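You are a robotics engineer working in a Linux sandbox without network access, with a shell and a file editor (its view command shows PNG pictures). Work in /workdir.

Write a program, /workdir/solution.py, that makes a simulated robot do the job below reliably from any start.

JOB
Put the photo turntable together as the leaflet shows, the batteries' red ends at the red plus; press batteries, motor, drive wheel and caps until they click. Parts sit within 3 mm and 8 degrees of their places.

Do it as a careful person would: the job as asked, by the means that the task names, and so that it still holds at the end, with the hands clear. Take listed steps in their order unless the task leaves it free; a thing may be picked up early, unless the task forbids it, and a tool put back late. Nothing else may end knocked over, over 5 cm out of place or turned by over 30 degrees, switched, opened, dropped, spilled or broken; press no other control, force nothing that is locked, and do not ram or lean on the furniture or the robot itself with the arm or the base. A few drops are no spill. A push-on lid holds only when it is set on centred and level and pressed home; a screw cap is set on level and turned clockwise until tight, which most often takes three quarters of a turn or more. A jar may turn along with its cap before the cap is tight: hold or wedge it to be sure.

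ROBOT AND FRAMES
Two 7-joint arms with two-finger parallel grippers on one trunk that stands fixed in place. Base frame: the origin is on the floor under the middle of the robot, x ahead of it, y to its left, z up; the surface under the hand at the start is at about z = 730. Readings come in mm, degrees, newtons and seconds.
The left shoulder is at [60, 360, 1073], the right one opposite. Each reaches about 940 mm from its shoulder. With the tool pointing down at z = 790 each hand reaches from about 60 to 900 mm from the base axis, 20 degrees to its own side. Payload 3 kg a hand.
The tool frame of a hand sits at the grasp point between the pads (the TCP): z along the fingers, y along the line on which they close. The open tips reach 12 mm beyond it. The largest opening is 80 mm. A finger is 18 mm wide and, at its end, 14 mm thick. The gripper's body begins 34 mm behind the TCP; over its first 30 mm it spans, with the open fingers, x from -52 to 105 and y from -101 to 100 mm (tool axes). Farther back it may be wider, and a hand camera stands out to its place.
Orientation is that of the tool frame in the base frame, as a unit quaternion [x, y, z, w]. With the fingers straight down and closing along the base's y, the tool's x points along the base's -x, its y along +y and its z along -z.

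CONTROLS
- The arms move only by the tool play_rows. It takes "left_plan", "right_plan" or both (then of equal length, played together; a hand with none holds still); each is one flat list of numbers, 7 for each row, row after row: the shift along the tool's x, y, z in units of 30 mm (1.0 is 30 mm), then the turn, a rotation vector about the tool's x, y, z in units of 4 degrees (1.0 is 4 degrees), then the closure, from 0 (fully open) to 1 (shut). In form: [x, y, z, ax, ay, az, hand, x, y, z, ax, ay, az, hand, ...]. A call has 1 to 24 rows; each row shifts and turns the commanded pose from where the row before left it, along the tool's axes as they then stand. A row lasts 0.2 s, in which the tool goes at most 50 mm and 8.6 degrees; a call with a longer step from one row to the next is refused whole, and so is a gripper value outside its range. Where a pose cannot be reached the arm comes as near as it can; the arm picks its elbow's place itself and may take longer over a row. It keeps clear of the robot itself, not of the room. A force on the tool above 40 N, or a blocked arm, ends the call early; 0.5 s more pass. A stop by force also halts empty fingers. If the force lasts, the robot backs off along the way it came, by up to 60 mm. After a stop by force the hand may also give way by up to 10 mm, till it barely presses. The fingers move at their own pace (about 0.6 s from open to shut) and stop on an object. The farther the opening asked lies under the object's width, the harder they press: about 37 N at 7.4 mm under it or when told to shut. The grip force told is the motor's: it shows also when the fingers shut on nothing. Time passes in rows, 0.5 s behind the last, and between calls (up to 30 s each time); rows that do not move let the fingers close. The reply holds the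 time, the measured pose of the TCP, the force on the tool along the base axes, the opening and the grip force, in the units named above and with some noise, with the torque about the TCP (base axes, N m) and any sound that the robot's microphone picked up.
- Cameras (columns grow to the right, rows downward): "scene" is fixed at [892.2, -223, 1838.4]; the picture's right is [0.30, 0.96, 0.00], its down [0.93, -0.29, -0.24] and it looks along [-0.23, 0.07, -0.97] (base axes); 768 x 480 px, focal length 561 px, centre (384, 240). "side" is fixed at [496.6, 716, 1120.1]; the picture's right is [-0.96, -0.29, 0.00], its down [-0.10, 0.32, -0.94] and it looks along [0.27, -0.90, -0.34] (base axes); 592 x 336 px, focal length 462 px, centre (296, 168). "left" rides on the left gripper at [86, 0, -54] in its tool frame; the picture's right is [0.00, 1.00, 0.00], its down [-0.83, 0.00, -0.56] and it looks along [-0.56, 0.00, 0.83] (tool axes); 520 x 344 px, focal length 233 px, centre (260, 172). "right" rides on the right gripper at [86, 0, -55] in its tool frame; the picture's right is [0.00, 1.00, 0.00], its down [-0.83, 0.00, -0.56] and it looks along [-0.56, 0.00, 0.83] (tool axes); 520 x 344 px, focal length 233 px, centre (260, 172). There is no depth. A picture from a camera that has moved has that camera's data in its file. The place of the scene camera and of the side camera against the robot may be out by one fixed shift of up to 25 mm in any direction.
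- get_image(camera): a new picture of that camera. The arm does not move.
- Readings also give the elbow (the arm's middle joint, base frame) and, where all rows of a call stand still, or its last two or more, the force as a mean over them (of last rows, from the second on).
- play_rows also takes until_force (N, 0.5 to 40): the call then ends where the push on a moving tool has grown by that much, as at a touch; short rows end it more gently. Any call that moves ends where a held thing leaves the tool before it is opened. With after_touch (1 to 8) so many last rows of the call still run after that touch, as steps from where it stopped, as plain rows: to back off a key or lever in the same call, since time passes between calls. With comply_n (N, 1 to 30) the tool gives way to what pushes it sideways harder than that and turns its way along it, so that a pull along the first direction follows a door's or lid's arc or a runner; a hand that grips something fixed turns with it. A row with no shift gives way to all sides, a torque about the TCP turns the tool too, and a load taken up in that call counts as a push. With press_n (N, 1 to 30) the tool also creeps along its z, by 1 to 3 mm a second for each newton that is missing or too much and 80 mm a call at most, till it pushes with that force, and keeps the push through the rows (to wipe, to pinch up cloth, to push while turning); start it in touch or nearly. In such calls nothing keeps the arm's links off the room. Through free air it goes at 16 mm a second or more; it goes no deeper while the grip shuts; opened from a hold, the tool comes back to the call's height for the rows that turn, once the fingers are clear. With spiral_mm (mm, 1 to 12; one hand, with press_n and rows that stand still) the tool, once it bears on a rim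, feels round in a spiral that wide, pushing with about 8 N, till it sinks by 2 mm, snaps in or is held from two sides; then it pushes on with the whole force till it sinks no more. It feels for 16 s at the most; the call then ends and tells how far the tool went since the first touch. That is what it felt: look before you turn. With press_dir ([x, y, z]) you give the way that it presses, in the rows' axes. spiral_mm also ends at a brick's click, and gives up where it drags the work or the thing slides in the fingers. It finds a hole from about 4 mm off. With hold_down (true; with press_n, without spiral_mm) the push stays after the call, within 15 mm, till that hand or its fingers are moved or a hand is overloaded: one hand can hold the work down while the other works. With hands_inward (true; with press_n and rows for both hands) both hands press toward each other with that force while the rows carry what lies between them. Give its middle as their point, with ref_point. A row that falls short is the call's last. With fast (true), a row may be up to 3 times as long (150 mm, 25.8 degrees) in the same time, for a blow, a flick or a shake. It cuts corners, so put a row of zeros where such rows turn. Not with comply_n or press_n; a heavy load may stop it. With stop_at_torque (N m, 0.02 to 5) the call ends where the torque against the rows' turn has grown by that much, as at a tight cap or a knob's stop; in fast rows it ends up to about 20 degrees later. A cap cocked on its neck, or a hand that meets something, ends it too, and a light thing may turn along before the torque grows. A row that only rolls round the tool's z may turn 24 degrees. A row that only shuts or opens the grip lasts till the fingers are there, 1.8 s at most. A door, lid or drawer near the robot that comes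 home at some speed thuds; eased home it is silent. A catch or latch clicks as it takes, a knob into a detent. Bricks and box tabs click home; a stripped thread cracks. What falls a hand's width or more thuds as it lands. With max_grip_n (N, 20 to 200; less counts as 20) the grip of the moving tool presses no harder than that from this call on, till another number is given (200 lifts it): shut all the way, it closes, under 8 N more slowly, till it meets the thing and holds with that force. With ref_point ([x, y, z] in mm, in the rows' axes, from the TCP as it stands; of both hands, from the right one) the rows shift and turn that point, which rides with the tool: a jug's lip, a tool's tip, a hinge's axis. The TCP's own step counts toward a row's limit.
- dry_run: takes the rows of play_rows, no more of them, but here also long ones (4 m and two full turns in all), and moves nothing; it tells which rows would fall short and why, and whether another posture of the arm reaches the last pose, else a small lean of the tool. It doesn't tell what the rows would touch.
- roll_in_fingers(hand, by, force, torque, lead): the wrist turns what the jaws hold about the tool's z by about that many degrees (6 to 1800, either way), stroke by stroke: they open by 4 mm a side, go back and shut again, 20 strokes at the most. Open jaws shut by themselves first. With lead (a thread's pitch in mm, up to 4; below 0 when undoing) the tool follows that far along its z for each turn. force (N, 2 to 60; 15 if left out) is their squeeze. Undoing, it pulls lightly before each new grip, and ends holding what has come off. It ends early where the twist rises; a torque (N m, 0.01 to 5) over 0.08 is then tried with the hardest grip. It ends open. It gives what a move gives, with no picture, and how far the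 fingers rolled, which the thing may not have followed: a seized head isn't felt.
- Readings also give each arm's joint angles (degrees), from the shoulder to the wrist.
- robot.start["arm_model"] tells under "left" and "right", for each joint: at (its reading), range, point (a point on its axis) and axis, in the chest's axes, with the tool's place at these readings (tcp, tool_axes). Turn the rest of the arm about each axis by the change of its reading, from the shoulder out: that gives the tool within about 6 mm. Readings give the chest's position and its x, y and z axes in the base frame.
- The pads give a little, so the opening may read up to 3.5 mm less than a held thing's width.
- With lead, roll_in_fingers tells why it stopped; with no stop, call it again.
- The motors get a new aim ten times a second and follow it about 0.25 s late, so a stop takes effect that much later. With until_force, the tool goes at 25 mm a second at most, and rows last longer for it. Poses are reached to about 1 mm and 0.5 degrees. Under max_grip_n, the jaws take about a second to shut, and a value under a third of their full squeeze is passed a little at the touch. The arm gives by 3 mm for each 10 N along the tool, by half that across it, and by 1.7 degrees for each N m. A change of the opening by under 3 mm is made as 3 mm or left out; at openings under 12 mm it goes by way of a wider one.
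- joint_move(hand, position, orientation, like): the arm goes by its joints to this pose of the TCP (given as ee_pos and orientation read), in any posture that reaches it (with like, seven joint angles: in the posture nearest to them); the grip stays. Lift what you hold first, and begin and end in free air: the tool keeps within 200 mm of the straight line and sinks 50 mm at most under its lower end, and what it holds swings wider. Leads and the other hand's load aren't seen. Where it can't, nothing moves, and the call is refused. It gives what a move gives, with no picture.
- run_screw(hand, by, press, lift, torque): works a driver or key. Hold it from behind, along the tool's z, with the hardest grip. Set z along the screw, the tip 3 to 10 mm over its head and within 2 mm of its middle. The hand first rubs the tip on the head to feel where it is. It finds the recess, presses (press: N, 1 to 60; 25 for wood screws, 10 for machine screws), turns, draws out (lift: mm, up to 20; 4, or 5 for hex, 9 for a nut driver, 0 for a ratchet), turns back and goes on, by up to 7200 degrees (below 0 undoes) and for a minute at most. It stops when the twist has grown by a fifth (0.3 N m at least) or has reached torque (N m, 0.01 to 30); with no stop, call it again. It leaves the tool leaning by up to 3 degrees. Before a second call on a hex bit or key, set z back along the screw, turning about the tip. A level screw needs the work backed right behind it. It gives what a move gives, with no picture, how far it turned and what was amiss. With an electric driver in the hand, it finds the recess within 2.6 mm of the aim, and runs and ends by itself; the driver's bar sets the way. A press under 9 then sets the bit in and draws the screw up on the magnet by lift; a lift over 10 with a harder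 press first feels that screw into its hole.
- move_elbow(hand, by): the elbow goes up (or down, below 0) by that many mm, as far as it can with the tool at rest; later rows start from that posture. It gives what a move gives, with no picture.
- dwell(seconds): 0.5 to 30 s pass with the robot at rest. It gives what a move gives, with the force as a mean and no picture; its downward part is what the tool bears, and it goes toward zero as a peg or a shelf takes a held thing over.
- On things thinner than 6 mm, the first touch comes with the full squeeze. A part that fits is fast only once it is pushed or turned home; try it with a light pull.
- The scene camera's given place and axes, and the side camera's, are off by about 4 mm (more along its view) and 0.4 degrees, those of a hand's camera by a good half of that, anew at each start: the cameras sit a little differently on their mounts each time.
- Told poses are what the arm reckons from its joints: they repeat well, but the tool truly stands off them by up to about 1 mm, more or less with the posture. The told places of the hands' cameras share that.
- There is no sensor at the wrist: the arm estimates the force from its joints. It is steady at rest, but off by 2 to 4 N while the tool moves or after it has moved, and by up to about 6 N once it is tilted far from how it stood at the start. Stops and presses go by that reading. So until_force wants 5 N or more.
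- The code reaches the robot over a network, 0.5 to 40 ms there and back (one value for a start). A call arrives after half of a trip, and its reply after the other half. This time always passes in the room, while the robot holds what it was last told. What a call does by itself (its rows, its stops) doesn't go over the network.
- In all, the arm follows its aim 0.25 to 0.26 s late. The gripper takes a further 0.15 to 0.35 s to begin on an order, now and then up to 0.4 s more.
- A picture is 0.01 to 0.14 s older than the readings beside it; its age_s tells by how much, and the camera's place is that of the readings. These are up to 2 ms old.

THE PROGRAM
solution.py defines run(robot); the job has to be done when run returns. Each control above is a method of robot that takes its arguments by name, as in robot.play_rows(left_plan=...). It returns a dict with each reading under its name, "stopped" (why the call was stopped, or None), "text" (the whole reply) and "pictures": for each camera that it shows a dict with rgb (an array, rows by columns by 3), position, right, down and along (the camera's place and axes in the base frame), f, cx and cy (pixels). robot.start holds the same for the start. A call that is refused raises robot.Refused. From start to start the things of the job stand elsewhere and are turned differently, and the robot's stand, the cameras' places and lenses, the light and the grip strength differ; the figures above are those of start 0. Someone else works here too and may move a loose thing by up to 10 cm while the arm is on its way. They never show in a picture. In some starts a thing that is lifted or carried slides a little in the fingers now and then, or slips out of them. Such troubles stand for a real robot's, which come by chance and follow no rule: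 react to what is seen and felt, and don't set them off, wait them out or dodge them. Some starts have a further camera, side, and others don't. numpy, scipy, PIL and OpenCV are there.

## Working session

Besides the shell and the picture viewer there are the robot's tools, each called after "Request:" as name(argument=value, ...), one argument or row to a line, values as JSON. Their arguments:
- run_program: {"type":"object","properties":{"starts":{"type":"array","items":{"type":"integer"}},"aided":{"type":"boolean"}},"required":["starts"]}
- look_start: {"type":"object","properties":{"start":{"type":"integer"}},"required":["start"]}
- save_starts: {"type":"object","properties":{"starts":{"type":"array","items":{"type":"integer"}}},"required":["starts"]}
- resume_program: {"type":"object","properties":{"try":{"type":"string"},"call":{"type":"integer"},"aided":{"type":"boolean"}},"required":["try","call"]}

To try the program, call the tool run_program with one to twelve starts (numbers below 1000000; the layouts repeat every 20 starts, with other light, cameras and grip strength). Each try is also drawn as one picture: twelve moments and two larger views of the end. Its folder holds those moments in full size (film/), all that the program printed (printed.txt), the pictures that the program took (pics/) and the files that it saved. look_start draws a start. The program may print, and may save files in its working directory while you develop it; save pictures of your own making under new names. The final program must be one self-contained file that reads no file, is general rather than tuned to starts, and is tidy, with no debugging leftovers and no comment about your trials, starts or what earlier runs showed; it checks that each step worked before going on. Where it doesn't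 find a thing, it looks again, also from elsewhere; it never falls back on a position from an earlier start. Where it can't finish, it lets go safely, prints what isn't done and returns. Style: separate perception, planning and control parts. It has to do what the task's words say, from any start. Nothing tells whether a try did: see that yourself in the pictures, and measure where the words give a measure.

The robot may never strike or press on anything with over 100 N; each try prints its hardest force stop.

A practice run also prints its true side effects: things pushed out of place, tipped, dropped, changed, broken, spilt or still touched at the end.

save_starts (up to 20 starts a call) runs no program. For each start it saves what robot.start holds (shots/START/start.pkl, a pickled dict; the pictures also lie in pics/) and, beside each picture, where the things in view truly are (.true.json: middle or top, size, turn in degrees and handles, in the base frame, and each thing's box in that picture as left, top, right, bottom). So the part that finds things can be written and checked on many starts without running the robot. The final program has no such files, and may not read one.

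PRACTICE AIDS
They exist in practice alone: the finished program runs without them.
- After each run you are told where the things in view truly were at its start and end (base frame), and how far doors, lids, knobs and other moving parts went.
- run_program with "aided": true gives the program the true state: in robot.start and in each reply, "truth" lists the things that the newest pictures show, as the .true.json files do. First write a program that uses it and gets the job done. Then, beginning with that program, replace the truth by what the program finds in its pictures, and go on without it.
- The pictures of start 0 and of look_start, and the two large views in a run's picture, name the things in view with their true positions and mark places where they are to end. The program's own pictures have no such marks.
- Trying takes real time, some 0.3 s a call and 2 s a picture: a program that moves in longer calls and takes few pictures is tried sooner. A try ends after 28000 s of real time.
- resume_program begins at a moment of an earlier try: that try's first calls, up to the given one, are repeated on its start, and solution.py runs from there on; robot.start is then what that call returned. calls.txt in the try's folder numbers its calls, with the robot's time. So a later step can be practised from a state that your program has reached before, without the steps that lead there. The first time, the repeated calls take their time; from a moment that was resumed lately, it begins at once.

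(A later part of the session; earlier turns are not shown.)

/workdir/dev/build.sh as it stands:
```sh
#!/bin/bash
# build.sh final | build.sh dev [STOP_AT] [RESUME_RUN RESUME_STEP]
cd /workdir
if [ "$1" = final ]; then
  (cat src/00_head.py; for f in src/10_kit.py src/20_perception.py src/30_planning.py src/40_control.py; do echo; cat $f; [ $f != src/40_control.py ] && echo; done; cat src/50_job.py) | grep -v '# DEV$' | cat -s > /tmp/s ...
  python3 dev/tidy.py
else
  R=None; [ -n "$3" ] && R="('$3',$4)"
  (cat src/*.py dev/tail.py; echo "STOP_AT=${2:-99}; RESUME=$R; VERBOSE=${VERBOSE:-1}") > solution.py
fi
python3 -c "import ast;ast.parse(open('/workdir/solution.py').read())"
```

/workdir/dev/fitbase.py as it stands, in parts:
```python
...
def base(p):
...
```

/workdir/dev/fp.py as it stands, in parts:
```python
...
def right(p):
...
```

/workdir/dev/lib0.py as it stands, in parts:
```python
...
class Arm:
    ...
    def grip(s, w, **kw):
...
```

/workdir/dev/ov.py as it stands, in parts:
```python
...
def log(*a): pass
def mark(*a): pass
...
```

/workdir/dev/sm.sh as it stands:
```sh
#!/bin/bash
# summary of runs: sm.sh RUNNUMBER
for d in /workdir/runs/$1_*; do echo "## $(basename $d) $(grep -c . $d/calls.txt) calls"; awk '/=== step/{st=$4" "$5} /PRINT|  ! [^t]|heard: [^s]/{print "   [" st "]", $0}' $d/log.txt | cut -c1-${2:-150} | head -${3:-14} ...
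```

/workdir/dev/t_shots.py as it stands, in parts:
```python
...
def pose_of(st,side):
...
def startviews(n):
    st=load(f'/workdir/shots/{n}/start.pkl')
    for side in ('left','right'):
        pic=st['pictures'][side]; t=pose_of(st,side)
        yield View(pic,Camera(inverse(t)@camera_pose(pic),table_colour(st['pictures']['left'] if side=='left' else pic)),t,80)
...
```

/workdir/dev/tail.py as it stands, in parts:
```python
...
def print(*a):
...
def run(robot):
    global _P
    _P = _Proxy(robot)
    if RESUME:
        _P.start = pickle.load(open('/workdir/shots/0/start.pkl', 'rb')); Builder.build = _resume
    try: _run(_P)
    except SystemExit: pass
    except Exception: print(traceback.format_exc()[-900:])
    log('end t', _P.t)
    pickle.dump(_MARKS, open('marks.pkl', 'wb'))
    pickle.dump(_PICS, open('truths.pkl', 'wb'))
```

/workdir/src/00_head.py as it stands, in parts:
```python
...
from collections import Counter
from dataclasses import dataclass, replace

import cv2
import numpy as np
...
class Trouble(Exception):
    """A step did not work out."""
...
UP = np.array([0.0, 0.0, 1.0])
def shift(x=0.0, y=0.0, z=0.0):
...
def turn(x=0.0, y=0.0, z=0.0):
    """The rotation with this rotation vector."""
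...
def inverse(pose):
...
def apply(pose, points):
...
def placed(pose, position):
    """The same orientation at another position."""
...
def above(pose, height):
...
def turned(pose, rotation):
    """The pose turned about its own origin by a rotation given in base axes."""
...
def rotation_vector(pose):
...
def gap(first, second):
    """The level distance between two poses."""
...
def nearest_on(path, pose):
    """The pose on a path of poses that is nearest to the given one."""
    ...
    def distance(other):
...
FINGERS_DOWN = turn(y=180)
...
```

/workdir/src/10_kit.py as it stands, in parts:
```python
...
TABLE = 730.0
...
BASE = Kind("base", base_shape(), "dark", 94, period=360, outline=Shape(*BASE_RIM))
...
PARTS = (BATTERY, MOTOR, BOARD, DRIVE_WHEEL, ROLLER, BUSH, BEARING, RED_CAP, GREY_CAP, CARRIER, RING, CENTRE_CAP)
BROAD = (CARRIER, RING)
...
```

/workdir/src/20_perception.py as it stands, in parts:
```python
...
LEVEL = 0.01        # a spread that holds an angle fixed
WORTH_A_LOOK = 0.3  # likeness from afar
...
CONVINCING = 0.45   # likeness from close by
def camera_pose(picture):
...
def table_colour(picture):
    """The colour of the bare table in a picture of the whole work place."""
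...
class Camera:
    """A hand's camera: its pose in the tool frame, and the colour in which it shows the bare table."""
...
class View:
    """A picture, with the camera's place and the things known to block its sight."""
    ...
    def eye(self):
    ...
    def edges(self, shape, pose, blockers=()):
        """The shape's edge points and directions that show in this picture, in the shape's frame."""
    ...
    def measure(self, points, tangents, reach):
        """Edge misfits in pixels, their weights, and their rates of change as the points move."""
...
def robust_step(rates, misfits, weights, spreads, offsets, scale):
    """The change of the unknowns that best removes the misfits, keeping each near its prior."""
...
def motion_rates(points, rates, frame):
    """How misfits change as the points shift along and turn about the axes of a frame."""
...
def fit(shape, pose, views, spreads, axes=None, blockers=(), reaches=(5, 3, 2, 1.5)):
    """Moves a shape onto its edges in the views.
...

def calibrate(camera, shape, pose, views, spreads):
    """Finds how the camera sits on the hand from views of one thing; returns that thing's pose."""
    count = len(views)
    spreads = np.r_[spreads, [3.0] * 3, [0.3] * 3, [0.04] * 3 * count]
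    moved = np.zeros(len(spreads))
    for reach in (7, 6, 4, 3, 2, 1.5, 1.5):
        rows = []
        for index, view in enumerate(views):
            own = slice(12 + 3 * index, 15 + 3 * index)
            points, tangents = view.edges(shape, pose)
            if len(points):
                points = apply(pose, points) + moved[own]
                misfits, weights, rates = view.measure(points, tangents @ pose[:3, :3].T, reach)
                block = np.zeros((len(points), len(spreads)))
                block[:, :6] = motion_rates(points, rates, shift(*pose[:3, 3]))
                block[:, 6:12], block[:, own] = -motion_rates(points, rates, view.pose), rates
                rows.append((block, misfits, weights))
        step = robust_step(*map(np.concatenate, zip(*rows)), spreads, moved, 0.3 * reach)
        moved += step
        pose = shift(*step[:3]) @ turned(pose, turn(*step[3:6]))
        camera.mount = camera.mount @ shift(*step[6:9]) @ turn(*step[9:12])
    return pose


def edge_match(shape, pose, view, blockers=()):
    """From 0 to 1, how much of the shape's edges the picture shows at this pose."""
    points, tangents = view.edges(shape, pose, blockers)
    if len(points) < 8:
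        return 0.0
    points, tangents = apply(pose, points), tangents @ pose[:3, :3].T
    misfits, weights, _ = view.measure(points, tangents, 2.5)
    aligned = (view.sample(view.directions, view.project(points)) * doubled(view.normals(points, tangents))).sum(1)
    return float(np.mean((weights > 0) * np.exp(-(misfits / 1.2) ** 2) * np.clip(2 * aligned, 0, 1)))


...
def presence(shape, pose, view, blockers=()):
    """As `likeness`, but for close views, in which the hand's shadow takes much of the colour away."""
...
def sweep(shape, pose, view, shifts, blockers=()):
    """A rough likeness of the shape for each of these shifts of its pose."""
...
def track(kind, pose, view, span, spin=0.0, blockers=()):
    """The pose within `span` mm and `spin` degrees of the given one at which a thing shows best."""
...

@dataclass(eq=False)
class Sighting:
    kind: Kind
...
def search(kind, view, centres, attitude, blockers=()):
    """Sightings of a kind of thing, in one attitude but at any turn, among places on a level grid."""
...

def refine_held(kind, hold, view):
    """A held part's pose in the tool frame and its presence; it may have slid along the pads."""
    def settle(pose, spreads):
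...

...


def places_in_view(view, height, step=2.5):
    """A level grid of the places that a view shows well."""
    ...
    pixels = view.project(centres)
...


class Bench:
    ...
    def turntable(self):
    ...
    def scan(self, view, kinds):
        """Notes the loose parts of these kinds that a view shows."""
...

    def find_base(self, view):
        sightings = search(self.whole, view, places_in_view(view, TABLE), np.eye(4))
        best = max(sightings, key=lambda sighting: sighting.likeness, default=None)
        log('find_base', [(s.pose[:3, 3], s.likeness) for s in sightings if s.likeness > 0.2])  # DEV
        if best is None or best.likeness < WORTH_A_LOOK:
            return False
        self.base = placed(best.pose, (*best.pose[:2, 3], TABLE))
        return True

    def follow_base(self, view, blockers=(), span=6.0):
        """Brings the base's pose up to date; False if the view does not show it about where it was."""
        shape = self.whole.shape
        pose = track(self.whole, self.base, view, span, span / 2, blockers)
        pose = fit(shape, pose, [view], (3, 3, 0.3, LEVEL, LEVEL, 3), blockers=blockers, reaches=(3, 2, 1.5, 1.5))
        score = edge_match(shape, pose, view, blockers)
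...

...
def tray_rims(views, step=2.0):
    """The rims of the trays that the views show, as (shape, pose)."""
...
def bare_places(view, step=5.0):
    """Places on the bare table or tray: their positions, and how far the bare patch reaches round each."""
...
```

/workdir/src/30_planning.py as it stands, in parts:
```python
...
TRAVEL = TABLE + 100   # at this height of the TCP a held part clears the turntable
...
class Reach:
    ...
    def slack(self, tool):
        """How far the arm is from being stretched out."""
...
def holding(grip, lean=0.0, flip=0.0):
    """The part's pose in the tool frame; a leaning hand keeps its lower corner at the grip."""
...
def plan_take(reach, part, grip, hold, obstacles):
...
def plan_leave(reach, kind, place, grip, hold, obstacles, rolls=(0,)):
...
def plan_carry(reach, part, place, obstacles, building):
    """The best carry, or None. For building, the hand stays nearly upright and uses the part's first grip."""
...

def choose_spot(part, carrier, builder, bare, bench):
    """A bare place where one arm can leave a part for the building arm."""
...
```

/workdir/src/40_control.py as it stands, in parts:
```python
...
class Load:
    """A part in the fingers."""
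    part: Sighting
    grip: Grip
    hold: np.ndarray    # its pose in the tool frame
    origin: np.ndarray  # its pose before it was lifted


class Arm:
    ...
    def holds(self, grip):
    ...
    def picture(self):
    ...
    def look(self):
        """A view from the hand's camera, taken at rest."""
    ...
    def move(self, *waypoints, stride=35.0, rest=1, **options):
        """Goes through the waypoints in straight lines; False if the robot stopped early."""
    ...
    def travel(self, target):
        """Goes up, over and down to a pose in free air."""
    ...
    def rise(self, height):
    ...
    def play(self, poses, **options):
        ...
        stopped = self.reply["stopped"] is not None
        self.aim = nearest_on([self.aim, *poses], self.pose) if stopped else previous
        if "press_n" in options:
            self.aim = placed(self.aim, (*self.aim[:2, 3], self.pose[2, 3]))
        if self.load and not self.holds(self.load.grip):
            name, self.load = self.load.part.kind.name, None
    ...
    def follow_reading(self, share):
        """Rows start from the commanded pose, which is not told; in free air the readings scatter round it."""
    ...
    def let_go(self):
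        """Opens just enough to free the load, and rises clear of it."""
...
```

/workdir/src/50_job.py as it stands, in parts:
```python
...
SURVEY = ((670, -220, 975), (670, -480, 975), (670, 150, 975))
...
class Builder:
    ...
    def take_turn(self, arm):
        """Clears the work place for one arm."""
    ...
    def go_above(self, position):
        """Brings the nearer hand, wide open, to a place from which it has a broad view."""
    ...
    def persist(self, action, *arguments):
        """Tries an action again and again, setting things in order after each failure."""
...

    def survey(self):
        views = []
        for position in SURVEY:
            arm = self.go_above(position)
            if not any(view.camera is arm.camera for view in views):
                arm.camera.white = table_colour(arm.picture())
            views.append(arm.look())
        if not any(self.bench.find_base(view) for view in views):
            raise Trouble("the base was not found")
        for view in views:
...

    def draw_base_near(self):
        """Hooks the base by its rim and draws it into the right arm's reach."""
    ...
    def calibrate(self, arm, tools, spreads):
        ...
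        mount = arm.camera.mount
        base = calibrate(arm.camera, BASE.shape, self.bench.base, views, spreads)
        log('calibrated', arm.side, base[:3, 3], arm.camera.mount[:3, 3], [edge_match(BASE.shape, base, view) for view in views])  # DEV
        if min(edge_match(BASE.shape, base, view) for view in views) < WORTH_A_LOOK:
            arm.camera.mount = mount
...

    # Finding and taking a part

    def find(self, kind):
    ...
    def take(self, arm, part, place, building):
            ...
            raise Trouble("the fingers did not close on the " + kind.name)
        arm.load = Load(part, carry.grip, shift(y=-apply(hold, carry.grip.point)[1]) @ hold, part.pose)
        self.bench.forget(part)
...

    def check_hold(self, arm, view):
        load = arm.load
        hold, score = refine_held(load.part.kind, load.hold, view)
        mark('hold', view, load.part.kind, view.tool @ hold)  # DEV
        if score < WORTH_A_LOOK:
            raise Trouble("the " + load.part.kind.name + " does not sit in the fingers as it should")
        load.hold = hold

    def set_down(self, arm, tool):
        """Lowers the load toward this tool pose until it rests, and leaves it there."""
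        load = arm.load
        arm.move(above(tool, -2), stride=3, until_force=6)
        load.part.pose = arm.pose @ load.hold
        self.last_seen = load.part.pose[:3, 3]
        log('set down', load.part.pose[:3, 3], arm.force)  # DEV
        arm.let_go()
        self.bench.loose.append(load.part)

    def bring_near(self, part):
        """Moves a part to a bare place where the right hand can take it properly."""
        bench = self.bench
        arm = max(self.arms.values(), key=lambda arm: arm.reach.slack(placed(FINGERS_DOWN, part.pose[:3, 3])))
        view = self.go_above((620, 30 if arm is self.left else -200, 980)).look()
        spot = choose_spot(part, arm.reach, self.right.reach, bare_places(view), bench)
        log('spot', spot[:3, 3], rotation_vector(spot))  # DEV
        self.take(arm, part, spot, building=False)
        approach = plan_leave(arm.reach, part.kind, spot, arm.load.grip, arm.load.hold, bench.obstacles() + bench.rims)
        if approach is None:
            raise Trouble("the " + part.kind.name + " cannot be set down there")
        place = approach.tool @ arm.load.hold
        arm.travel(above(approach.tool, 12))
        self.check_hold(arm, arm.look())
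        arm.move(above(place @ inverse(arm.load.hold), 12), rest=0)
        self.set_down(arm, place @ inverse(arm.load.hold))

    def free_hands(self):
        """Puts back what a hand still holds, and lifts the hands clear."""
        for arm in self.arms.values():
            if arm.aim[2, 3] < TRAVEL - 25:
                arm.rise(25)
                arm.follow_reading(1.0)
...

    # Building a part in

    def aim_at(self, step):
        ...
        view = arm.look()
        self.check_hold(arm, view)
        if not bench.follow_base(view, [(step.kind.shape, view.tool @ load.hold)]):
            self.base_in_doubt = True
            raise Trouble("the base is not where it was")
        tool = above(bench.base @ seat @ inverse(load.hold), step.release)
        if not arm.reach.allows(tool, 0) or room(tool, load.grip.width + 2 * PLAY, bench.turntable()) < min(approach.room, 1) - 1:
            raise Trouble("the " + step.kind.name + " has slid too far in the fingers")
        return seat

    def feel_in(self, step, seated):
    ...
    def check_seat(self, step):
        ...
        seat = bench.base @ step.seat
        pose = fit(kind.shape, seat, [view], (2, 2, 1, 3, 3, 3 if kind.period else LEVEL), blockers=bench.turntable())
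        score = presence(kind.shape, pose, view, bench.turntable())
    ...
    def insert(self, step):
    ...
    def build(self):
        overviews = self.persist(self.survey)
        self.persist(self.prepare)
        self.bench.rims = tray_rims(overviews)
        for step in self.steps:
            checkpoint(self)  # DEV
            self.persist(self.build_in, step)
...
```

View /workdir/pics/m.png

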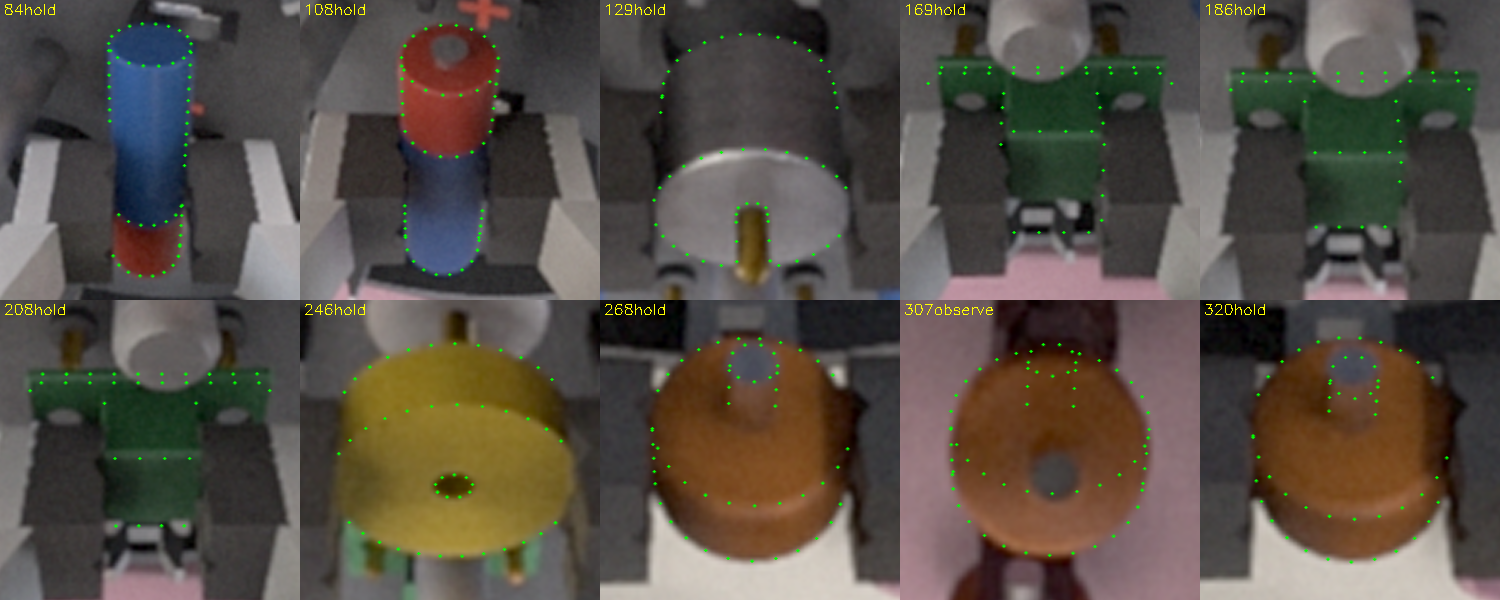

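```bash
cd /workdir
python3 - <<'E'
p='src/20_perception.py'; s=open(p).read()
old=s[s.index("def calibrate("):s.index("def edge_match(")]
s=s.replace(old,"")
new='''def lock_on(kind, pose, view):
    """Where a thing seems to be to a camera whose place is known only roughly."""
    trials = [fit(kind.shape, track(kind, above(pose, height), view, 16), [view], (5, 5, 5, LEVEL, LEVEL, 2))
              for height in (-8, -4, 0, 4, 8)]
    return max(trials, key=lambda trial: edge_match(kind.shape, trial, view))


def calibrate(camera, kind, pose, views, spreads):
    """Finds how the camera sits on the hand from views of one thing; returns that thing's pose."""
    spreads = np.r_[spreads, 3, 3, 5, [0.3] * 3, [0.04] * 3 * len(views)]
    moved = np.r_[np.zeros(12), *[(lock_on(kind, pose, view) - pose)[:3, 3] for view in views]]
    for reach in (4, 4, 3, 3, 2, 1.5, 1.5):
        rows = []
        for index, view in enumerate(views):
            own = slice(12 + 3 * index, 15 + 3 * index)
            seen = shift(*moved[own]) @ pose
            points, tangents = view.edges(kind.shape, seen)
            if len(points):
                points = apply(seen, points)
                misfits, weights, rates = view.measure(points, tangents @ pose[:3, :3].T, reach)
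                block = np.zeros((len(points), len(spreads)))
                block[:, :6] = motion_rates(points, rates, shift(*pose[:3, 3]))
                block[:, 6:12], block[:, own] = -motion_rates(points, rates, view.pose), rates
                rows.append((block, misfits, weights))
        if not rows:
            break
        step = robust_step(*map(np.concatenate, zip(*rows)), spreads, moved, 0.3 * reach)
        moved += step
        pose = shift(*step[:3]) @ turned(pose, turn(*step[3:6]))
        camera.mount = camera.mount @ shift(*step[6:9]) @ turn(*step[9:12])
    return pose


'''.replace("moved = np.r_[np.zeros(12), *[(lock_on(kind, pose, view) - pose)[:3, 3] for view in views]]","moved = np.concatenate([np.zeros(12)] + [(lock_on(kind, pose, view) - pose)[:3, 3] for view in views])")
s=s.replace("@dataclass(eq=False)\nclass Sighting:",new+"@dataclass(eq=False)\nclass Sighting:")
old=s[s.index("def refine_held("):s.index("def places_in_view(")]
new='''def refine_held(kind, hold, view, blockers):
    """A held part's pose in the tool frame, and whether it still sits about as it was taken."""
    def settle(start, sink, pitch):
        spreads = (0.05, 0.5, sink, 0.1, pitch, 0.3 if kind.period else LEVEL)
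        pose = fit(kind.shape, start, [view], spreads, axes=view.tool, blockers=blockers, reaches=(4, 3, 2, 1.5))
        return inverse(view.tool) @ pose, presence(kind.shape, pose, view, blockers)

    kept, kept_score = settle(view.tool @ hold, 1, 0.2)
    sinks = np.outer(np.arange(-4, 12, 0.5), view.tool[:3, 2])
    pitched = [view.tool @ placed(turn(y=pitch) @ hold, hold[:3, 3]) for pitch in range(-30, 31, 3)]
    scores = np.array([sweep(kind.shape, pose, view, sinks, blockers) for pose in pitched])
    row, column = np.unravel_index(scores.argmax(), scores.shape)
    slid, slid_score = settle(shift(*sinks[column]) @ pitched[row], 3, 5)
    log('   held', kept[:3, 3] - hold[:3, 3], kept_score, '| slid', slid[2, 3] - hold[2, 3], rotation_vector(slid @ inverse(hold))[1], slid_score)  # DEV
    far = abs(slid[2, 3] - hold[2, 3]) > 2.2 or abs(rotation_vector(slid @ inverse(hold))[1]) > 4
    if far and slid_score > kept_score + 0.12:
        return slid, False
    return kept, kept_score >= WORTH_A_LOOK and abs(kept[2, 3] - hold[2, 3]) < 2.2


'''
s=s.replace(old,new)
old=s[s.index("    def find_base("):s.index("    def follow_base(")]
new='''    def find_base(self, view):
        """Searches a view for the base; returns how far above the table it seems to stand, or None."""
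        sightings = search(self.whole, view, places_in_view(view, TABLE), np.eye(4))
        best = max(sightings, key=lambda sighting: sighting.likeness, default=None)
        log('find_base', [(s.pose[:3, 3], s.likeness) for s in sightings if s.likeness > 0.2])  # DEV
        if best is None or best.likeness < WORTH_A_LOOK:
            return None
        self.base = placed(best.pose, (*best.pose[:2, 3], TABLE))
        return best.pose[2, 3] - TABLE

'''
s=s.replace(old,new)
s=s.replace("(3, 3, 0.3, LEVEL, LEVEL, 3), blockers=blockers, reaches=(3, 2, 1.5, 1.5))","(3, 3, 0.3, LEVEL, LEVEL, 3), blockers=blockers, reaches=(3, 2, 1.5, 1.5))")
open(p,'w').write(s)

p='src/30_planning.py'; s=open(p).read()
old=s[s.index("def choose_spot("):]
new='''def free_spots(part, builder, bare, bench):
    """Bare places, best first, from which the building arm could take a part with ease."""
    kind, (positions, reaches) = part.kind, bare
    obstacles, in_the_way = bench.obstacles(but=part), bench.in_the_way(part)
    nearest = min(pose[0, 3] for _, pose in obstacles)
    merit = (np.minimum(reaches, kind.radius + 15) - 0.03 * np.linalg.norm(positions - part.pose[:3, 3], axis=1)
             - np.maximum(0.0, nearest - 30 - positions[:, 0]))
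    rim = np.array([turn(z=angle)[:3, 0] * kind.radius * share for angle in range(0, 360, 8) for share in (0.5, 1)])
    tried = []
    for position in positions[np.argsort(-merit)]:
        spot = shift(*position) @ shift(z=kind.rest)
        if len(tried) > 200:
            break
        if any(gap(spot, other) < 12 for other in tried):
            continue
        tried.append(spot)
        if any(shape.distance(apply(inverse(pose) @ spot, rim + 4 * UP)) < 10 for shape, pose in obstacles):
            continue
        for spin in range(0, int(kind.period) or 1, 180):
            place = spot @ turn(z=spin)
            take = plan_take(builder, Sighting(kind, place, 1.0), kind.grips[0], holding(kind.grips[0]), in_the_way)
            if take and take.cost < 4 and builder.slack(take.tool) > 20:
                yield place
'''
s=s.replace(old,new)
open(p,'w').write(s)

p='src/50_job.py'; s=open(p).read()
old=s[s.index("    def survey(self):"):s.index("    def draw_base_near(")]
new='''    def first_look(self):
        """Sets both cameras' colours, finds the base, and corrects the right camera's height by it."""
        for position in SURVEY[::-2]:
            arm = self.go_above(position)
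            arm.camera.white = table_colour(arm.picture())
        for position in (SURVEY[0], (600, -120, 1000), (600, -350, 1000)):
            view = self.go_above(position).look()
            excess = self.bench.find_base(view)
            if excess is not None:
                view.camera.mount = inverse(view.tool) @ above(view.pose, -excess)
                return
        raise Trouble("the base was not found")

    def relocate_base(self):
        """Looks at the base from above, and from higher up if it is not where it was."""
        for height in (TRAVEL + 40, TRAVEL + 150):
            x, y = self.bench.base[:2, 3]
            view = self.go_above((min(x - 50, 760), min(y, 0), height)).look()
            if self.bench.follow_base(view, span=12) or self.bench.find_base(view) is not None:
                return
        raise Trouble("the base was not found")

'''
s=s.replace(old,new)
s=s.replace("calibrate(arm.camera, BASE.shape, self.bench.base","calibrate(arm.camera, BASE, self.bench.base")
s=s.replace("for view in views) < WORTH_A_LOOK:","for view in views) < CONVINCING - 0.05:")
s=s.replace('''    # Finding and taking a part
''','''    def survey(self):
        views = [self.go_above(position).look() for position in SURVEY[::-1]]
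        for view in views:
            self.bench.scan(view, PARTS)
        self.bench.rims = tray_rims(views)
        log('survey', [(p.kind.name, round(p.likeness, 2)) for p in self.bench.loose])  # DEV

    # Finding and taking a part
''')
old=s[s.index("    def check_hold("):s.index("    # Building a part in")]
new='''    def check_hold(self, arm, view):
        """Measures how the load sits in the fingers; False if it has slid."""
        load = arm.load
        load.hold, firm = refine_held(load.part.kind, load.hold, view, self.bench.turntable())
        mark('hold', view, load.part.kind, view.tool @ load.hold)  # DEV
        return firm

    def set_down(self, arm, places):
        """Leaves the load at the first of these places that the hand can get at."""
        load, bench = arm.load, self.bench
        for place in places:
            approach = plan_leave(arm.reach, load.part.kind, place, load.grip, load.hold, bench.in_the_way(load.part))
            if approach and approach.room > 0:
                break
        else:
            raise Trouble("there is no free place for the " + load.part.kind.name)
        place = approach.tool @ load.hold
        arm.travel(above(approach.tool, 18))
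        self.check_hold(arm, arm.look())
        tool = place @ inverse(load.hold)
        arm.move(above(tool, 12), rest=0)
        arm.move(above(tool, -2.5), stride=3, until_force=6)
        load.part.pose = arm.pose @ load.hold
        self.last_seen = load.part.pose[:3, 3]
        log('set down', load.part.pose[:3, 3], arm.force)  # DEV
        arm.let_go()
        bench.loose.append(load.part)

    def look_for_spots(self, arm, part):
        self.take_turn(arm)
        arm.travel(placed(FINGERS_DOWN, (620, 30 if arm is self.left else -200, 980)))
        view = arm.look()
        if arm.load:
            view.blockers.append((part.kind.shape, view.tool @ arm.load.hold))
        return free_spots(part, self.right.reach, bare_places(view), self.bench)

    def bring_near(self, part):
        """Moves a part to a bare place where the right hand can take it properly."""
        arm = max(self.arms.values(), key=lambda arm: arm.reach.slack(placed(FINGERS_DOWN, part.pose[:3, 3])))
        spots = self.look_for_spots(arm, part)
        in_the_way = self.bench.in_the_way(part)
        spot = next((spot for spot in islice(spots, 12) if plan_carry(arm.reach, part, spot, in_the_way, False)), None)
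        if spot is None:
            raise Trouble("the " + part.kind.name + " cannot be brought near")
        log('spot', spot[:3, 3], rotation_vector(spot))  # DEV
        self.take(arm, part, spot, building=False)
        self.set_down(arm, [spot])

    def free_hands(self):
        """Lifts the hands clear, and sets down what one of them still holds."""
        for arm in self.arms.values():
            if arm.aim[2, 3] < TRAVEL - 25:
                arm.rise(25)
                arm.follow_reading(1.0)
            if arm.load and arm.load.part.kind in BROAD:
                self.set_down(arm, [arm.load.part.pose])
            elif arm.load:
                self.set_down(arm, chain(self.look_for_spots(arm, arm.load.part), [arm.load.part.pose]))

'''
s=s.replace(old,new)
s=s.replace("shift(y=-apply(hold, carry.grip.point)[1]) @ hold, part.pose)","shift(y=-apply(hold, carry.grip.point)[1]) @ hold)")
s=s.replace('''        self.check_hold(arm, view)
        if not bench.follow_base(view, [(step''','''        if not self.check_hold(arm, view):
            raise Trouble("the " + step.kind.name + " has slid in the fingers")
        if not bench.follow_base(view, [(step''')
old=s[s.index("        tool = above(bench.base @ seat @ inverse(load.hold), step.release)"):s.index("        return seat\n")]
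s=s.replace(old,"")
s=s.replace("(2, 2, 1, 3, 3, 3 if kind.period else LEVEL), blockers","(2, 2, 0.05, 0.2, 0.2, 3 if kind.period else LEVEL), blockers")
old=s[s.index("        overviews = self.persist(self.survey)"):s.index("        for step in self.steps:\n")]
s=s.replace(old,'''        for stage in (self.first_look, self.prepare, self.survey):
            self.persist(stage)
''')
open(p,'w').write(s)
p='src/40_control.py'; s=open(p).read()
s=s.replace('''    part: Sighting
    grip: Grip
    hold: np.ndarray    # its pose in the tool frame
    origin: np.ndarray  # its pose before it was lifted
''','''    part: Sighting    # as it lay before it was lifted
    grip: Grip
    hold: np.ndarray  # its pose in the tool frame
''')
s=s.replace('''        self.aim = nearest_on([self.aim, *poses], self.pose) if stopped else previous
''','''        self.aim = nearest_on([self.aim, *poses], self.pose) if stopped else previous
        if stopped and "commanded pose is now the measured one" in self.reply["stopped"]:
            self.aim = self.pose
''')
open(p,'w').write(s)
p='src/00_head.py'; s=open(p).read()
s=s.replace("from dataclasses import dataclass, replace\n","from dataclasses import dataclass, replace\nfrom itertools import chain, islice\n")
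open(p,'w').write(s)
E
grep -h -A1 "stopped in row" runs/0{14,19,20}*/calls.txt | head -3; grep -rh "commanded pose" runs/0*/printed.txt | cut -c1-220 | sort | uniq -c | sort -rn | head -5
cat > /tmp/t5.py <<'E'
import sys,time,glob,json; sys.path.insert(0,'/workdir/dev')
from ov import *
import ov
from PIL import Image
def rawview(run,name,cam):
    j=json.load(open(f'runs/{run}/pics/{name}.json')); return j
print(rawview('020_start107','030_right',None))
E
python3 /tmp/t5.py | cut -c1-600
```

```text
      1 stopped in row 10 (right hand): the force on the tool changed by as much as was asked; the commanded pose now lies on the row's line, as far along as the tool got
      1 STOP stopped in row 11 (left hand): the force on the tool passed its limit at 44 N (the readings are from after the stop) (hand on the other arm); the commanded pose is now the measured one
      1 STOP stopped in row 10 (right hand): the force on the tool changed by as much as was asked; the commanded pose now lies on the row's line, as far along as the tool got
      1  170    ! stopped in row 2 (right hand): it sank and bears again, or is held from two sides; the commanded pose is now the measured one
      1   75 set down [635.64 -105.13 741.10] [-1.00 1.20 2.00] stopped in row 5 (left hand): the force on the tool changed by as much as was asked; the commanded pose now lies on the row's line, as far along as the tool got
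{'position': [668.3, -207.1, 882.9], 'right': [0.0005, 1.0, -0.0006], 'down': [0.8272, -0.0001, 0.5619], 'along': [0.5619, -0.0007, -0.8272], 'f': 233.3, 'cx': 260.0, 'cy': 172.0, 'age_s': 0.104}
```

```bash
cd /workdir; cat > /tmp/t5.py <<'E'
import sys,time,glob,json; sys.path.insert(0,'/workdir/dev')
from t_shots import *
from PIL import Image
st=load('shots/0/start.pkl'); mount=inverse(pose_of(st,'right'))@camera_pose(st['pictures']['right'])
def rawview(f,cam):
    j=json.load(open(f[:-4]+'.json')); j['rgb']=np.array(Image.open(f).convert('RGB'))
    return View(j,cam,camera_pose(j)@inverse(mount),80)
fs=[f for f in sorted(glob.glob('runs/020_start107/pics/*_right.png')) if '/000' not in f]
cam=Camera(mount.copy(),np.array([150,150,145.]))
V=[rawview(f,cam) for f in fs if 30<=int(f.split('/')[-1][:3])<=43]; print(len(V))
for pre in (0,1):
    cam.mount=mount.copy()
    if pre: cam.mount=inverse(V[0].tool)@above(V[0].pose,7.8)
    t0=time.time()
    b=calibrate(cam,BASE,shift(754,-206,730)@turn(z=-2.3),V,(10,10,.01,.01,.01,5))
    print(time.time()-t0,b[:3,3],cam.mount[:3,3],[round(edge_match(BASE.shape,b,v),2) for v in V])
E
python3 /tmp/t5.py; dev/build.sh dev
```

```text
6
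2.8875577449798584 [ 750.94418381 -203.99050612  729.9936117 ] [ 89.39142395   1.49923248 -61.77219567] [0.68, 0.68, 0.66, 0.67, 0.66, 0.64]
2.967857599258423 [ 750.94361159 -203.99018417  729.99365892] [ 89.38884872   1.49983216 -61.77469415] [0.68, 0.68, 0.66, 0.67, 0.66, 0.64]
```

Request:
run_program(
  starts=[101,104,107,110,112,117],
  aided=true,
)

```text
start 101: the program ran to its end; ended at 644 s after 492 calls; force stops 0; side effects: none; picture: runs/021_start101/film.png
truly, at the start (base frame, mm): turntable base middle [795.0, -205.0, 759.0], turned -90.0 degrees; roller middle [667.0, -357.0, 747.0], turned -93.0 degrees; roller middle [665.0, -409.0, 747.0], turned -93.0 degrees; roller middle [662.0, -461.0, 747.0], turned -93.0 degrees; roller middle [659.0, -512.0, 747.0], turned -93.0 degrees; roller middle [656.0, -564.0, 747.0], turned -93.0 degrees; roller middle [653.0, -616.0, 747.0], turned -93.0 degrees; circuit board middle [686.0, 44.0, 742.0], turned -92.0 degrees; brass bush middle [739.0, -366.0, 746.0], turned -93.0 degrees; thrust bearing middle [735.0, -431.0, 744.0], turned -93.0 degrees; carrier wheel middle [811.0, -581.0, 745.0], turned 22.0 degrees; platter ring middle [824.0, 149.0, 749.0], turned -92.0 degrees; battery middle [691.0, 199.0, 742.0], turned -92.0 degrees; battery middle [688.0, 119.0, 742.0], turned -92.0 degrees; motor middle [803.0, -369.0, 748.0], turned -93.0 degrees; drive wheel middle [835.0, -428.0, 739.0], turned -57.0 degrees
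truly, at the end (base frame, mm): turntable base middle [732.0, -203.0, 759.0], turned -90.0 degrees; roller middle [754.0, -275.0, 759.0], turned -90.0 degrees; roller middle [753.0, -132.0, 759.0], turned -89.0 degrees; roller middle [814.0, -168.0, 759.0], turned -149.0 degrees; roller middle [815.0, -238.0, 759.0], turned 150.0 degrees; roller middle [692.0, -240.0, 759.0], turned -150.0 degrees; roller middle [690.0, -168.0, 759.0], turned 151.0 degrees; circuit board middle [753.0, -165.0, 752.0], turned -89.0 degrees; brass bush middle [753.0, -203.0, 753.0], turned -138.0 degrees; thrust bearing middle [753.0, -203.0, 767.0], turned -3.0 degrees; carrier wheel middle [753.0, -203.0, 772.0], turned 30.0 degrees; platter ring middle [753.0, -203.0, 785.0], turned -105.0 degrees; battery middle [721.0, -203.0, 753.0], turned -90.0 degrees; battery middle [785.0, -203.0, 753.0], turned -90.0 degrees; motor middle [753.0, -239.0, 755.0], turned -93.0 degrees; drive wheel middle [753.0, -239.0, 765.0], turned 34.0 degrees
The turntable is put together.

start 104: the program ran to its end; ended at 778 s after 589 calls; force stops 0; side effects: none; picture: runs/021_start104/film.png
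truly, at the start (base frame, mm): turntable base middle [785.0, -200.0, 759.0], turned -90.0 degrees; roller middle [663.0, -351.0, 747.0], turned -95.0 degrees; roller middle [658.0, -403.0, 747.0], turned -95.0 degrees; roller middle [654.0, -454.0, 747.0], turned -95.0 degrees; roller middle [650.0, -506.0, 747.0], turned -95.0 degrees; roller middle [646.0, -558.0, 747.0], turned -95.0 degrees; roller middle [642.0, -610.0, 747.0], turned -95.0 degrees; circuit board middle [671.0, 50.0, 742.0], turned -94.0 degrees; brass bush middle [734.0, -362.0, 746.0], turned -95.0 degrees; thrust bearing middle [728.0, -426.0, 744.0], turned -95.0 degrees; carrier wheel middle [802.0, -579.0, 745.0], turned 118.0 degrees; platter ring middle [849.0, 159.0, 749.0], turned 34.0 degrees; battery middle [680.0, 205.0, 742.0], turned -94.0 degrees; battery middle [675.0, 125.0, 742.0], turned -94.0 degrees; motor middle [798.0, -367.0, 748.0], turned -95.0 degrees; drive wheel middle [793.0, -432.0, 739.0], turned -95.0 degrees
truly, at the end (base frame, mm): turntable base middle [733.0, -198.0, 759.0], turned -89.0 degrees; roller middle [816.0, -232.0, 759.0], turned 151.0 degrees; roller middle [755.0, -268.0, 759.0], turned -88.0 degrees; roller middle [814.0, -161.0, 759.0], turned -149.0 degrees; roller middle [752.0, -127.0, 759.0], turned -88.0 degrees; roller middle [693.0, -235.0, 759.0], turned -149.0 degrees; roller middle [691.0, -164.0, 759.0], turned 151.0 degrees; circuit board middle [753.0, -160.0, 752.0], turned -89.0 degrees; brass bush middle [755.0, -197.0, 753.0], turned -49.0 degrees; thrust bearing middle [754.0, -198.0, 767.0], turned -3.0 degrees; carrier wheel middle [754.0, -198.0, 772.0], turned 152.0 degrees; platter ring middle [754.0, -198.0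, 785.0], turned 125.0 degrees; battery middle [722.0, -198.0, 753.0], turned -89.0 degrees; battery middle [786.0, -197.0, 754.0], turned -89.0 degrees; motor middle [755.0, -234.0, 755.0], turned -94.0 degrees; drive wheel middle [755.0, -234.0, 765.0], turned -4.0 degrees
The turntable is put together.

start 107: the program ran to its end; ended at 611 s after 457 calls; force stops 0; side effects: none; picture: runs/021_start107/film.png
truly, at the start (base frame, mm): turntable base middle [785.0, -200.0, 759.0], turned -90.0 degrees; roller middle [669.0, -355.0, 747.0], turned -90.0 degrees; roller middle [669.0, -407.0, 747.0], turned -90.0 degrees; roller middle [669.0, -459.0, 747.0], turned -90.0 degrees; roller middle [669.0, -511.0, 747.0], turned -90.0 degrees; roller middle [669.0, -563.0, 747.0], turned -90.0 degrees; roller middle [669.0, -615.0, 747.0], turned -90.0 degrees; circuit board middle [695.0, 35.0, 742.0], turned -87.0 degrees; brass bush middle [740.0, -360.0, 746.0], turned -90.0 degrees; thrust bearing middle [740.0, -425.0, 744.0], turned -90.0 degrees; carrier wheel middle [829.0, -577.0, 745.0], turned -179.0 degrees; platter ring middle [822.0, 152.0, 749.0], turned -87.0 degrees; battery middle [685.0, 190.0, 742.0], turned -87.0 degrees; battery middle [689.0, 110.0, 742.0], turned -87.0 degrees; motor middle [805.0, -360.0, 748.0], turned -90.0 degrees; drive wheel middle [839.0, -423.0, 739.0], turned -166.0 degrees
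truly, at the end (base frame, mm): turntable base middle [726.0, -189.0, 759.0], turned -92.0 degrees; roller middle [806.0, -228.0, 759.0], turned 147.0 degrees; roller middle [749.0, -120.0, 759.0], turned -92.0 degrees; roller middle [809.0, -157.0, 759.0], turned -153.0 degrees; roller middle [743.0, -261.0, 759.0], turned -93.0 degrees; roller middle [686.0, -152.0, 759.0], turned 147.0 degrees; roller middle [684.0, -223.0, 759.0], turned -153.0 degrees; circuit board middle [748.0, -152.0, 752.0], turned -92.0 degrees; brass bush middle [747.0, -190.0, 753.0], turned -47.0 degrees; thrust bearing middle [746.0, -190.0, 767.0], turned -2.0 degrees; carrier wheel middle [746.0, -189.0, 772.0], turned 147.0 degrees; platter ring middle [746.0, -190.0, 785.0], turned -90.0 degrees; battery middle [715.0, -189.0, 753.0], turned -92.0 degrees; battery middle [779.0, -191.0, 753.0], turned -92.0 degrees; motor middle [745.0, -226.0, 755.0], turned -92.0 degrees; drive wheel middle [745.0, -226.0, 765.0], turned -78.0 degrees
Giving up, as the centre cap cannot be brought near. Not built in: centre cap.

start 110: the program ran to its end; ended at 684 s after 501 calls; force stops 0; side effects: none; picture: runs/021_start110/film.png
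truly, at the start (base frame, mm): turntable base middle [789.0, -195.0, 759.0], turned -92.0 degrees; roller middle [646.0, -363.0, 747.0], turned -88.0 degrees; roller middle [647.0, -415.0, 747.0], turned -88.0 degrees; roller middle [649.0, -467.0, 747.0], turned -88.0 degrees; roller middle [651.0, -519.0, 747.0], turned -88.0 degrees; roller middle [653.0, -571.0, 747.0], turned -88.0 degrees; roller middle [655.0, -623.0, 747.0], turned -88.0 degrees; circuit board middle [681.0, 54.0, 742.0], turned -91.0 degrees; brass bush middle [717.0, -366.0, 746.0], turned -88.0 degrees; thrust bearing middle [720.0, -431.0, 744.0], turned -88.0 degrees; carrier wheel middle [799.0, -550.0, 745.0], turned 5.0 degrees; platter ring middle [815.0, 162.0, 749.0], turned -91.0 degrees; battery middle [681.0, 209.0, 742.0], turned -91.0 degrees; battery middle [680.0, 129.0, 742.0], turned -91.0 degrees; motor middle [782.0, -363.0, 748.0], turned -88.0 degrees; drive wheel middle [822.0, -427.0, 739.0], turned 178.0 degrees
truly, at the end (base frame, mm): turntable base middle [721.0, -165.0, 759.0], turned -94.0 degrees; roller middle [737.0, -237.0, 759.0], turned -94.0 degrees; roller middle [805.0, -135.0, 759.0], turned -154.0 degrees; roller middle [679.0, -198.0, 759.0], turned -154.0 degrees; roller middle [682.0, -127.0, 759.0], turned 146.0 degrees; roller middle [746.0, -96.0, 759.0], turned -93.0 degrees; circuit board middle [744.0, -128.0, 752.0], turned -94.0 degrees; brass bush middle [742.0, -166.0, 753.0], turned -47.0 degrees; thrust bearing middle [742.0, -166.0, 767.0], turned -2.0 degrees; carrier wheel middle [742.0, -166.0, 772.0], turned 26.0 degrees; platter ring middle [742.0, -166.0, 785.0], turned -126.0 degrees; battery middle [710.0, -164.0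, 753.0], turned -93.0 degrees; battery middle [774.0, -168.0, 753.0], turned -94.0 degrees; motor middle [739.0, -202.0, 755.0], turned -91.0 degrees; drive wheel middle [739.0, -202.0, 765.0], turned -96.0 degrees; centre cap middle [742.0, -166.0, 788.0], turned -53.0 degrees
The turntable is put together.

start 112: the program ran to its end; ended at 633 s after 482 calls; force stops 0; side effects: none; picture: runs/021_start112/film.png
truly, at the start (base frame, mm): turntable base middle [779.0, -250.0, 759.0], turned -90.0 degrees; roller middle [653.0, -406.0, 747.0], turned -90.0 degrees; roller middle [654.0, -458.0, 747.0], turned -90.0 degrees; roller middle [654.0, -510.0, 747.0], turned -90.0 degrees; roller middle [654.0, -562.0, 747.0], turned -90.0 degrees; roller middle [655.0, -614.0, 747.0], turned -90.0 degrees; roller middle [655.0, -666.0, 747.0], turned -90.0 degrees; circuit board middle [688.0, -5.0, 742.0], turned -91.0 degrees; brass bush middle [725.0, -410.0, 746.0], turned -90.0 degrees; thrust bearing middle [725.0, -475.0, 744.0], turned -90.0 degrees; carrier wheel middle [816.0, -614.0, 745.0], turned -112.0 degrees; platter ring middle [823.0, 102.0, 749.0], turned -91.0 degrees; battery middle [689.0, 150.0, 742.0], turned -91.0 degrees; battery middle [688.0, 70.0, 742.0], turned -91.0 degrees; motor middle [790.0, -410.0, 748.0], turned -90.0 degrees; drive wheel middle [790.0, -475.0, 739.0], turned -90.0 degrees
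truly, at the end (base frame, mm): turntable base middle [742.0, -251.0, 759.0], turned -92.0 degrees; roller middle [765.0, -180.0, 759.0], turned -92.0 degrees; roller middle [825.0, -218.0, 759.0], turned -152.0 degrees; roller middle [701.0, -213.0, 759.0], turned 149.0 degrees; roller middle [700.0, -285.0, 759.0], turned -152.0 degrees; roller middle [760.0, -323.0, 759.0], turned -92.0 degrees; roller middle [822.0, -288.0, 759.0], turned 148.0 degrees; circuit board middle [764.0, -213.0, 752.0], turned -92.0 degrees; brass bush middle [762.0, -252.0, 753.0], turned -136.0 degrees; thrust bearing middle [763.0, -251.0, 767.0], turned -1.0 degrees; carrier wheel middle [762.0, -251.0, 772.0], turned -92.0 degrees; platter ring middle [762.0, -252.0, 785.0], turned -109.0 degrees; battery middle [730.0, -250.0, 753.0], turned -92.0 degrees; battery middle [794.0, -252.0, 754.0], turned -92.0 degrees; motor middle [761.0, -287.0, 755.0], turned -92.0 degrees; drive wheel middle [761.0, -287.0, 765.0], turned -2.0 degrees
The turntable is put together.

start 117: the program ran to its end; ended at 652 s after 496 calls; force stops 0; side effects: none; picture: runs/021_start117/film.png
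truly, at the start (base frame, mm): turntable base middle [790.0, -255.0, 759.0], turned -87.0 degrees; roller middle [669.0, -405.0, 747.0], turned -90.0 degrees; roller middle [669.0, -457.0, 747.0], turned -90.0 degrees; roller middle [669.0, -509.0, 747.0], turned -90.0 degrees; roller middle [669.0, -561.0, 747.0], turned -90.0 degrees; roller middle [669.0, -613.0, 747.0], turned -90.0 degrees; roller middle [669.0, -665.0, 747.0], turned -90.0 degrees; circuit board middle [681.0, 3.0, 742.0], turned -93.0 degrees; brass bush middle [740.0, -410.0, 746.0], turned -90.0 degrees; thrust bearing middle [740.0, -475.0, 744.0], turned -90.0 degrees; carrier wheel middle [805.0, -603.0, 745.0], turned -90.0 degrees; platter ring middle [820.0, 105.0, 749.0], turned -93.0 degrees; battery middle [688.0, 157.0, 742.0], turned -93.0 degrees; battery middle [684.0, 78.0, 742.0], turned -93.0 degrees; motor middle [805.0, -410.0, 748.0], turned -90.0 degrees; drive wheel middle [854.0, -475.0, 739.0], turned 127.0 degrees
truly, at the end (base frame, mm): turntable base middle [742.0, -258.0, 759.0], turned -88.0 degrees; roller middle [822.0, -219.0, 759.0], turned -147.0 degrees; roller middle [702.0, -295.0, 759.0], turned -148.0 degrees; roller middle [760.0, -186.0, 759.0], turned -88.0 degrees; circuit board middle [761.0, -219.0, 752.0], turned -87.0 degrees; brass bush middle [763.0, -257.0, 753.0], turned -42.0 degrees; thrust bearing middle [762.0, -257.0, 767.0], turned 2.0 degrees; carrier wheel middle [763.0, -257.0, 772.0], turned -87.0 degrees; platter ring middle [763.0, -257.0, 785.0], turned -106.0 degrees; battery middle [731.0, -258.0, 753.0], turned -88.0 degrees; battery middle [795.0, -256.0, 753.0], turned -87.0 degrees; motor middle [764.0, -293.0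, 755.0], turned -88.0 degrees; centre cap middle [763.0, -257.0, 788.0], turned -92.0 degrees; speed knob middle [650.0, -242.0, 749.0], turned -91.0 degrees; power cap middle [652.0, -284.0, 749.0], turned -91.0 degrees; roller tray middle [766.0, -535.0, 741.0], turned -90.0 degrees
The turntable is put together.
```

```bash
cd /workdir; dev/sm.sh 021 150 10
```

```text
## 021_start101 492 calls
   [3 circuit]  134 PRINT Trying again, as the circuit board is not where it was
   [17 centre]  491 PRINT The turntable is put together.
## 021_start104 589 calls
   [3 circuit]  141 PRINT Trying again, as the circuit board has slid in the fingers
   [3 circuit]  162 PRINT Trying again, as the circuit board has slid in the fingers
   [3 circuit]  183 PRINT Trying again, as the circuit board has slid in the fingers
   [3 circuit]  204 PRINT Trying again, as the circuit board has slid in the fingers
   [3 circuit]  225 PRINT Trying again, as the circuit board has slid in the fingers
   [17 centre]  588 PRINT The turntable is put together.
## 021_start107 457 calls
   [17 centre]  442 PRINT Trying again, as the centre cap cannot be brought near
   [17 centre]  444 PRINT Trying again, as the centre cap cannot be brought near
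   [17 centre]  446 PRINT Trying again, as the centre cap cannot be brought near
   [17 centre]  448 PRINT Trying again, as the centre cap cannot be brought near
   [17 centre]  450 PRINT Trying again, as the centre cap cannot be brought near
   [17 centre]  452 PRINT Trying again, as the centre cap cannot be brought near
   [17 centre]  454 PRINT Trying again, as the centre cap cannot be brought near
   [17 centre]  456 PRINT Trying again, as the centre cap cannot be brought near
   [17 centre]  456 PRINT Giving up, as the centre cap cannot be brought near. Not built in: centre cap.
## 021_start110 501 calls
   [17 centre]  500 PRINT The turntable is put together.
## 021_start112 482 calls
   [17 centre]  481 PRINT The turntable is put together.
## 021_start117 496 calls
   [1 battery]   67 PRINT Trying again, as the battery is not where it was
   [17 centre]  495 PRINT The turntable is put together.
```

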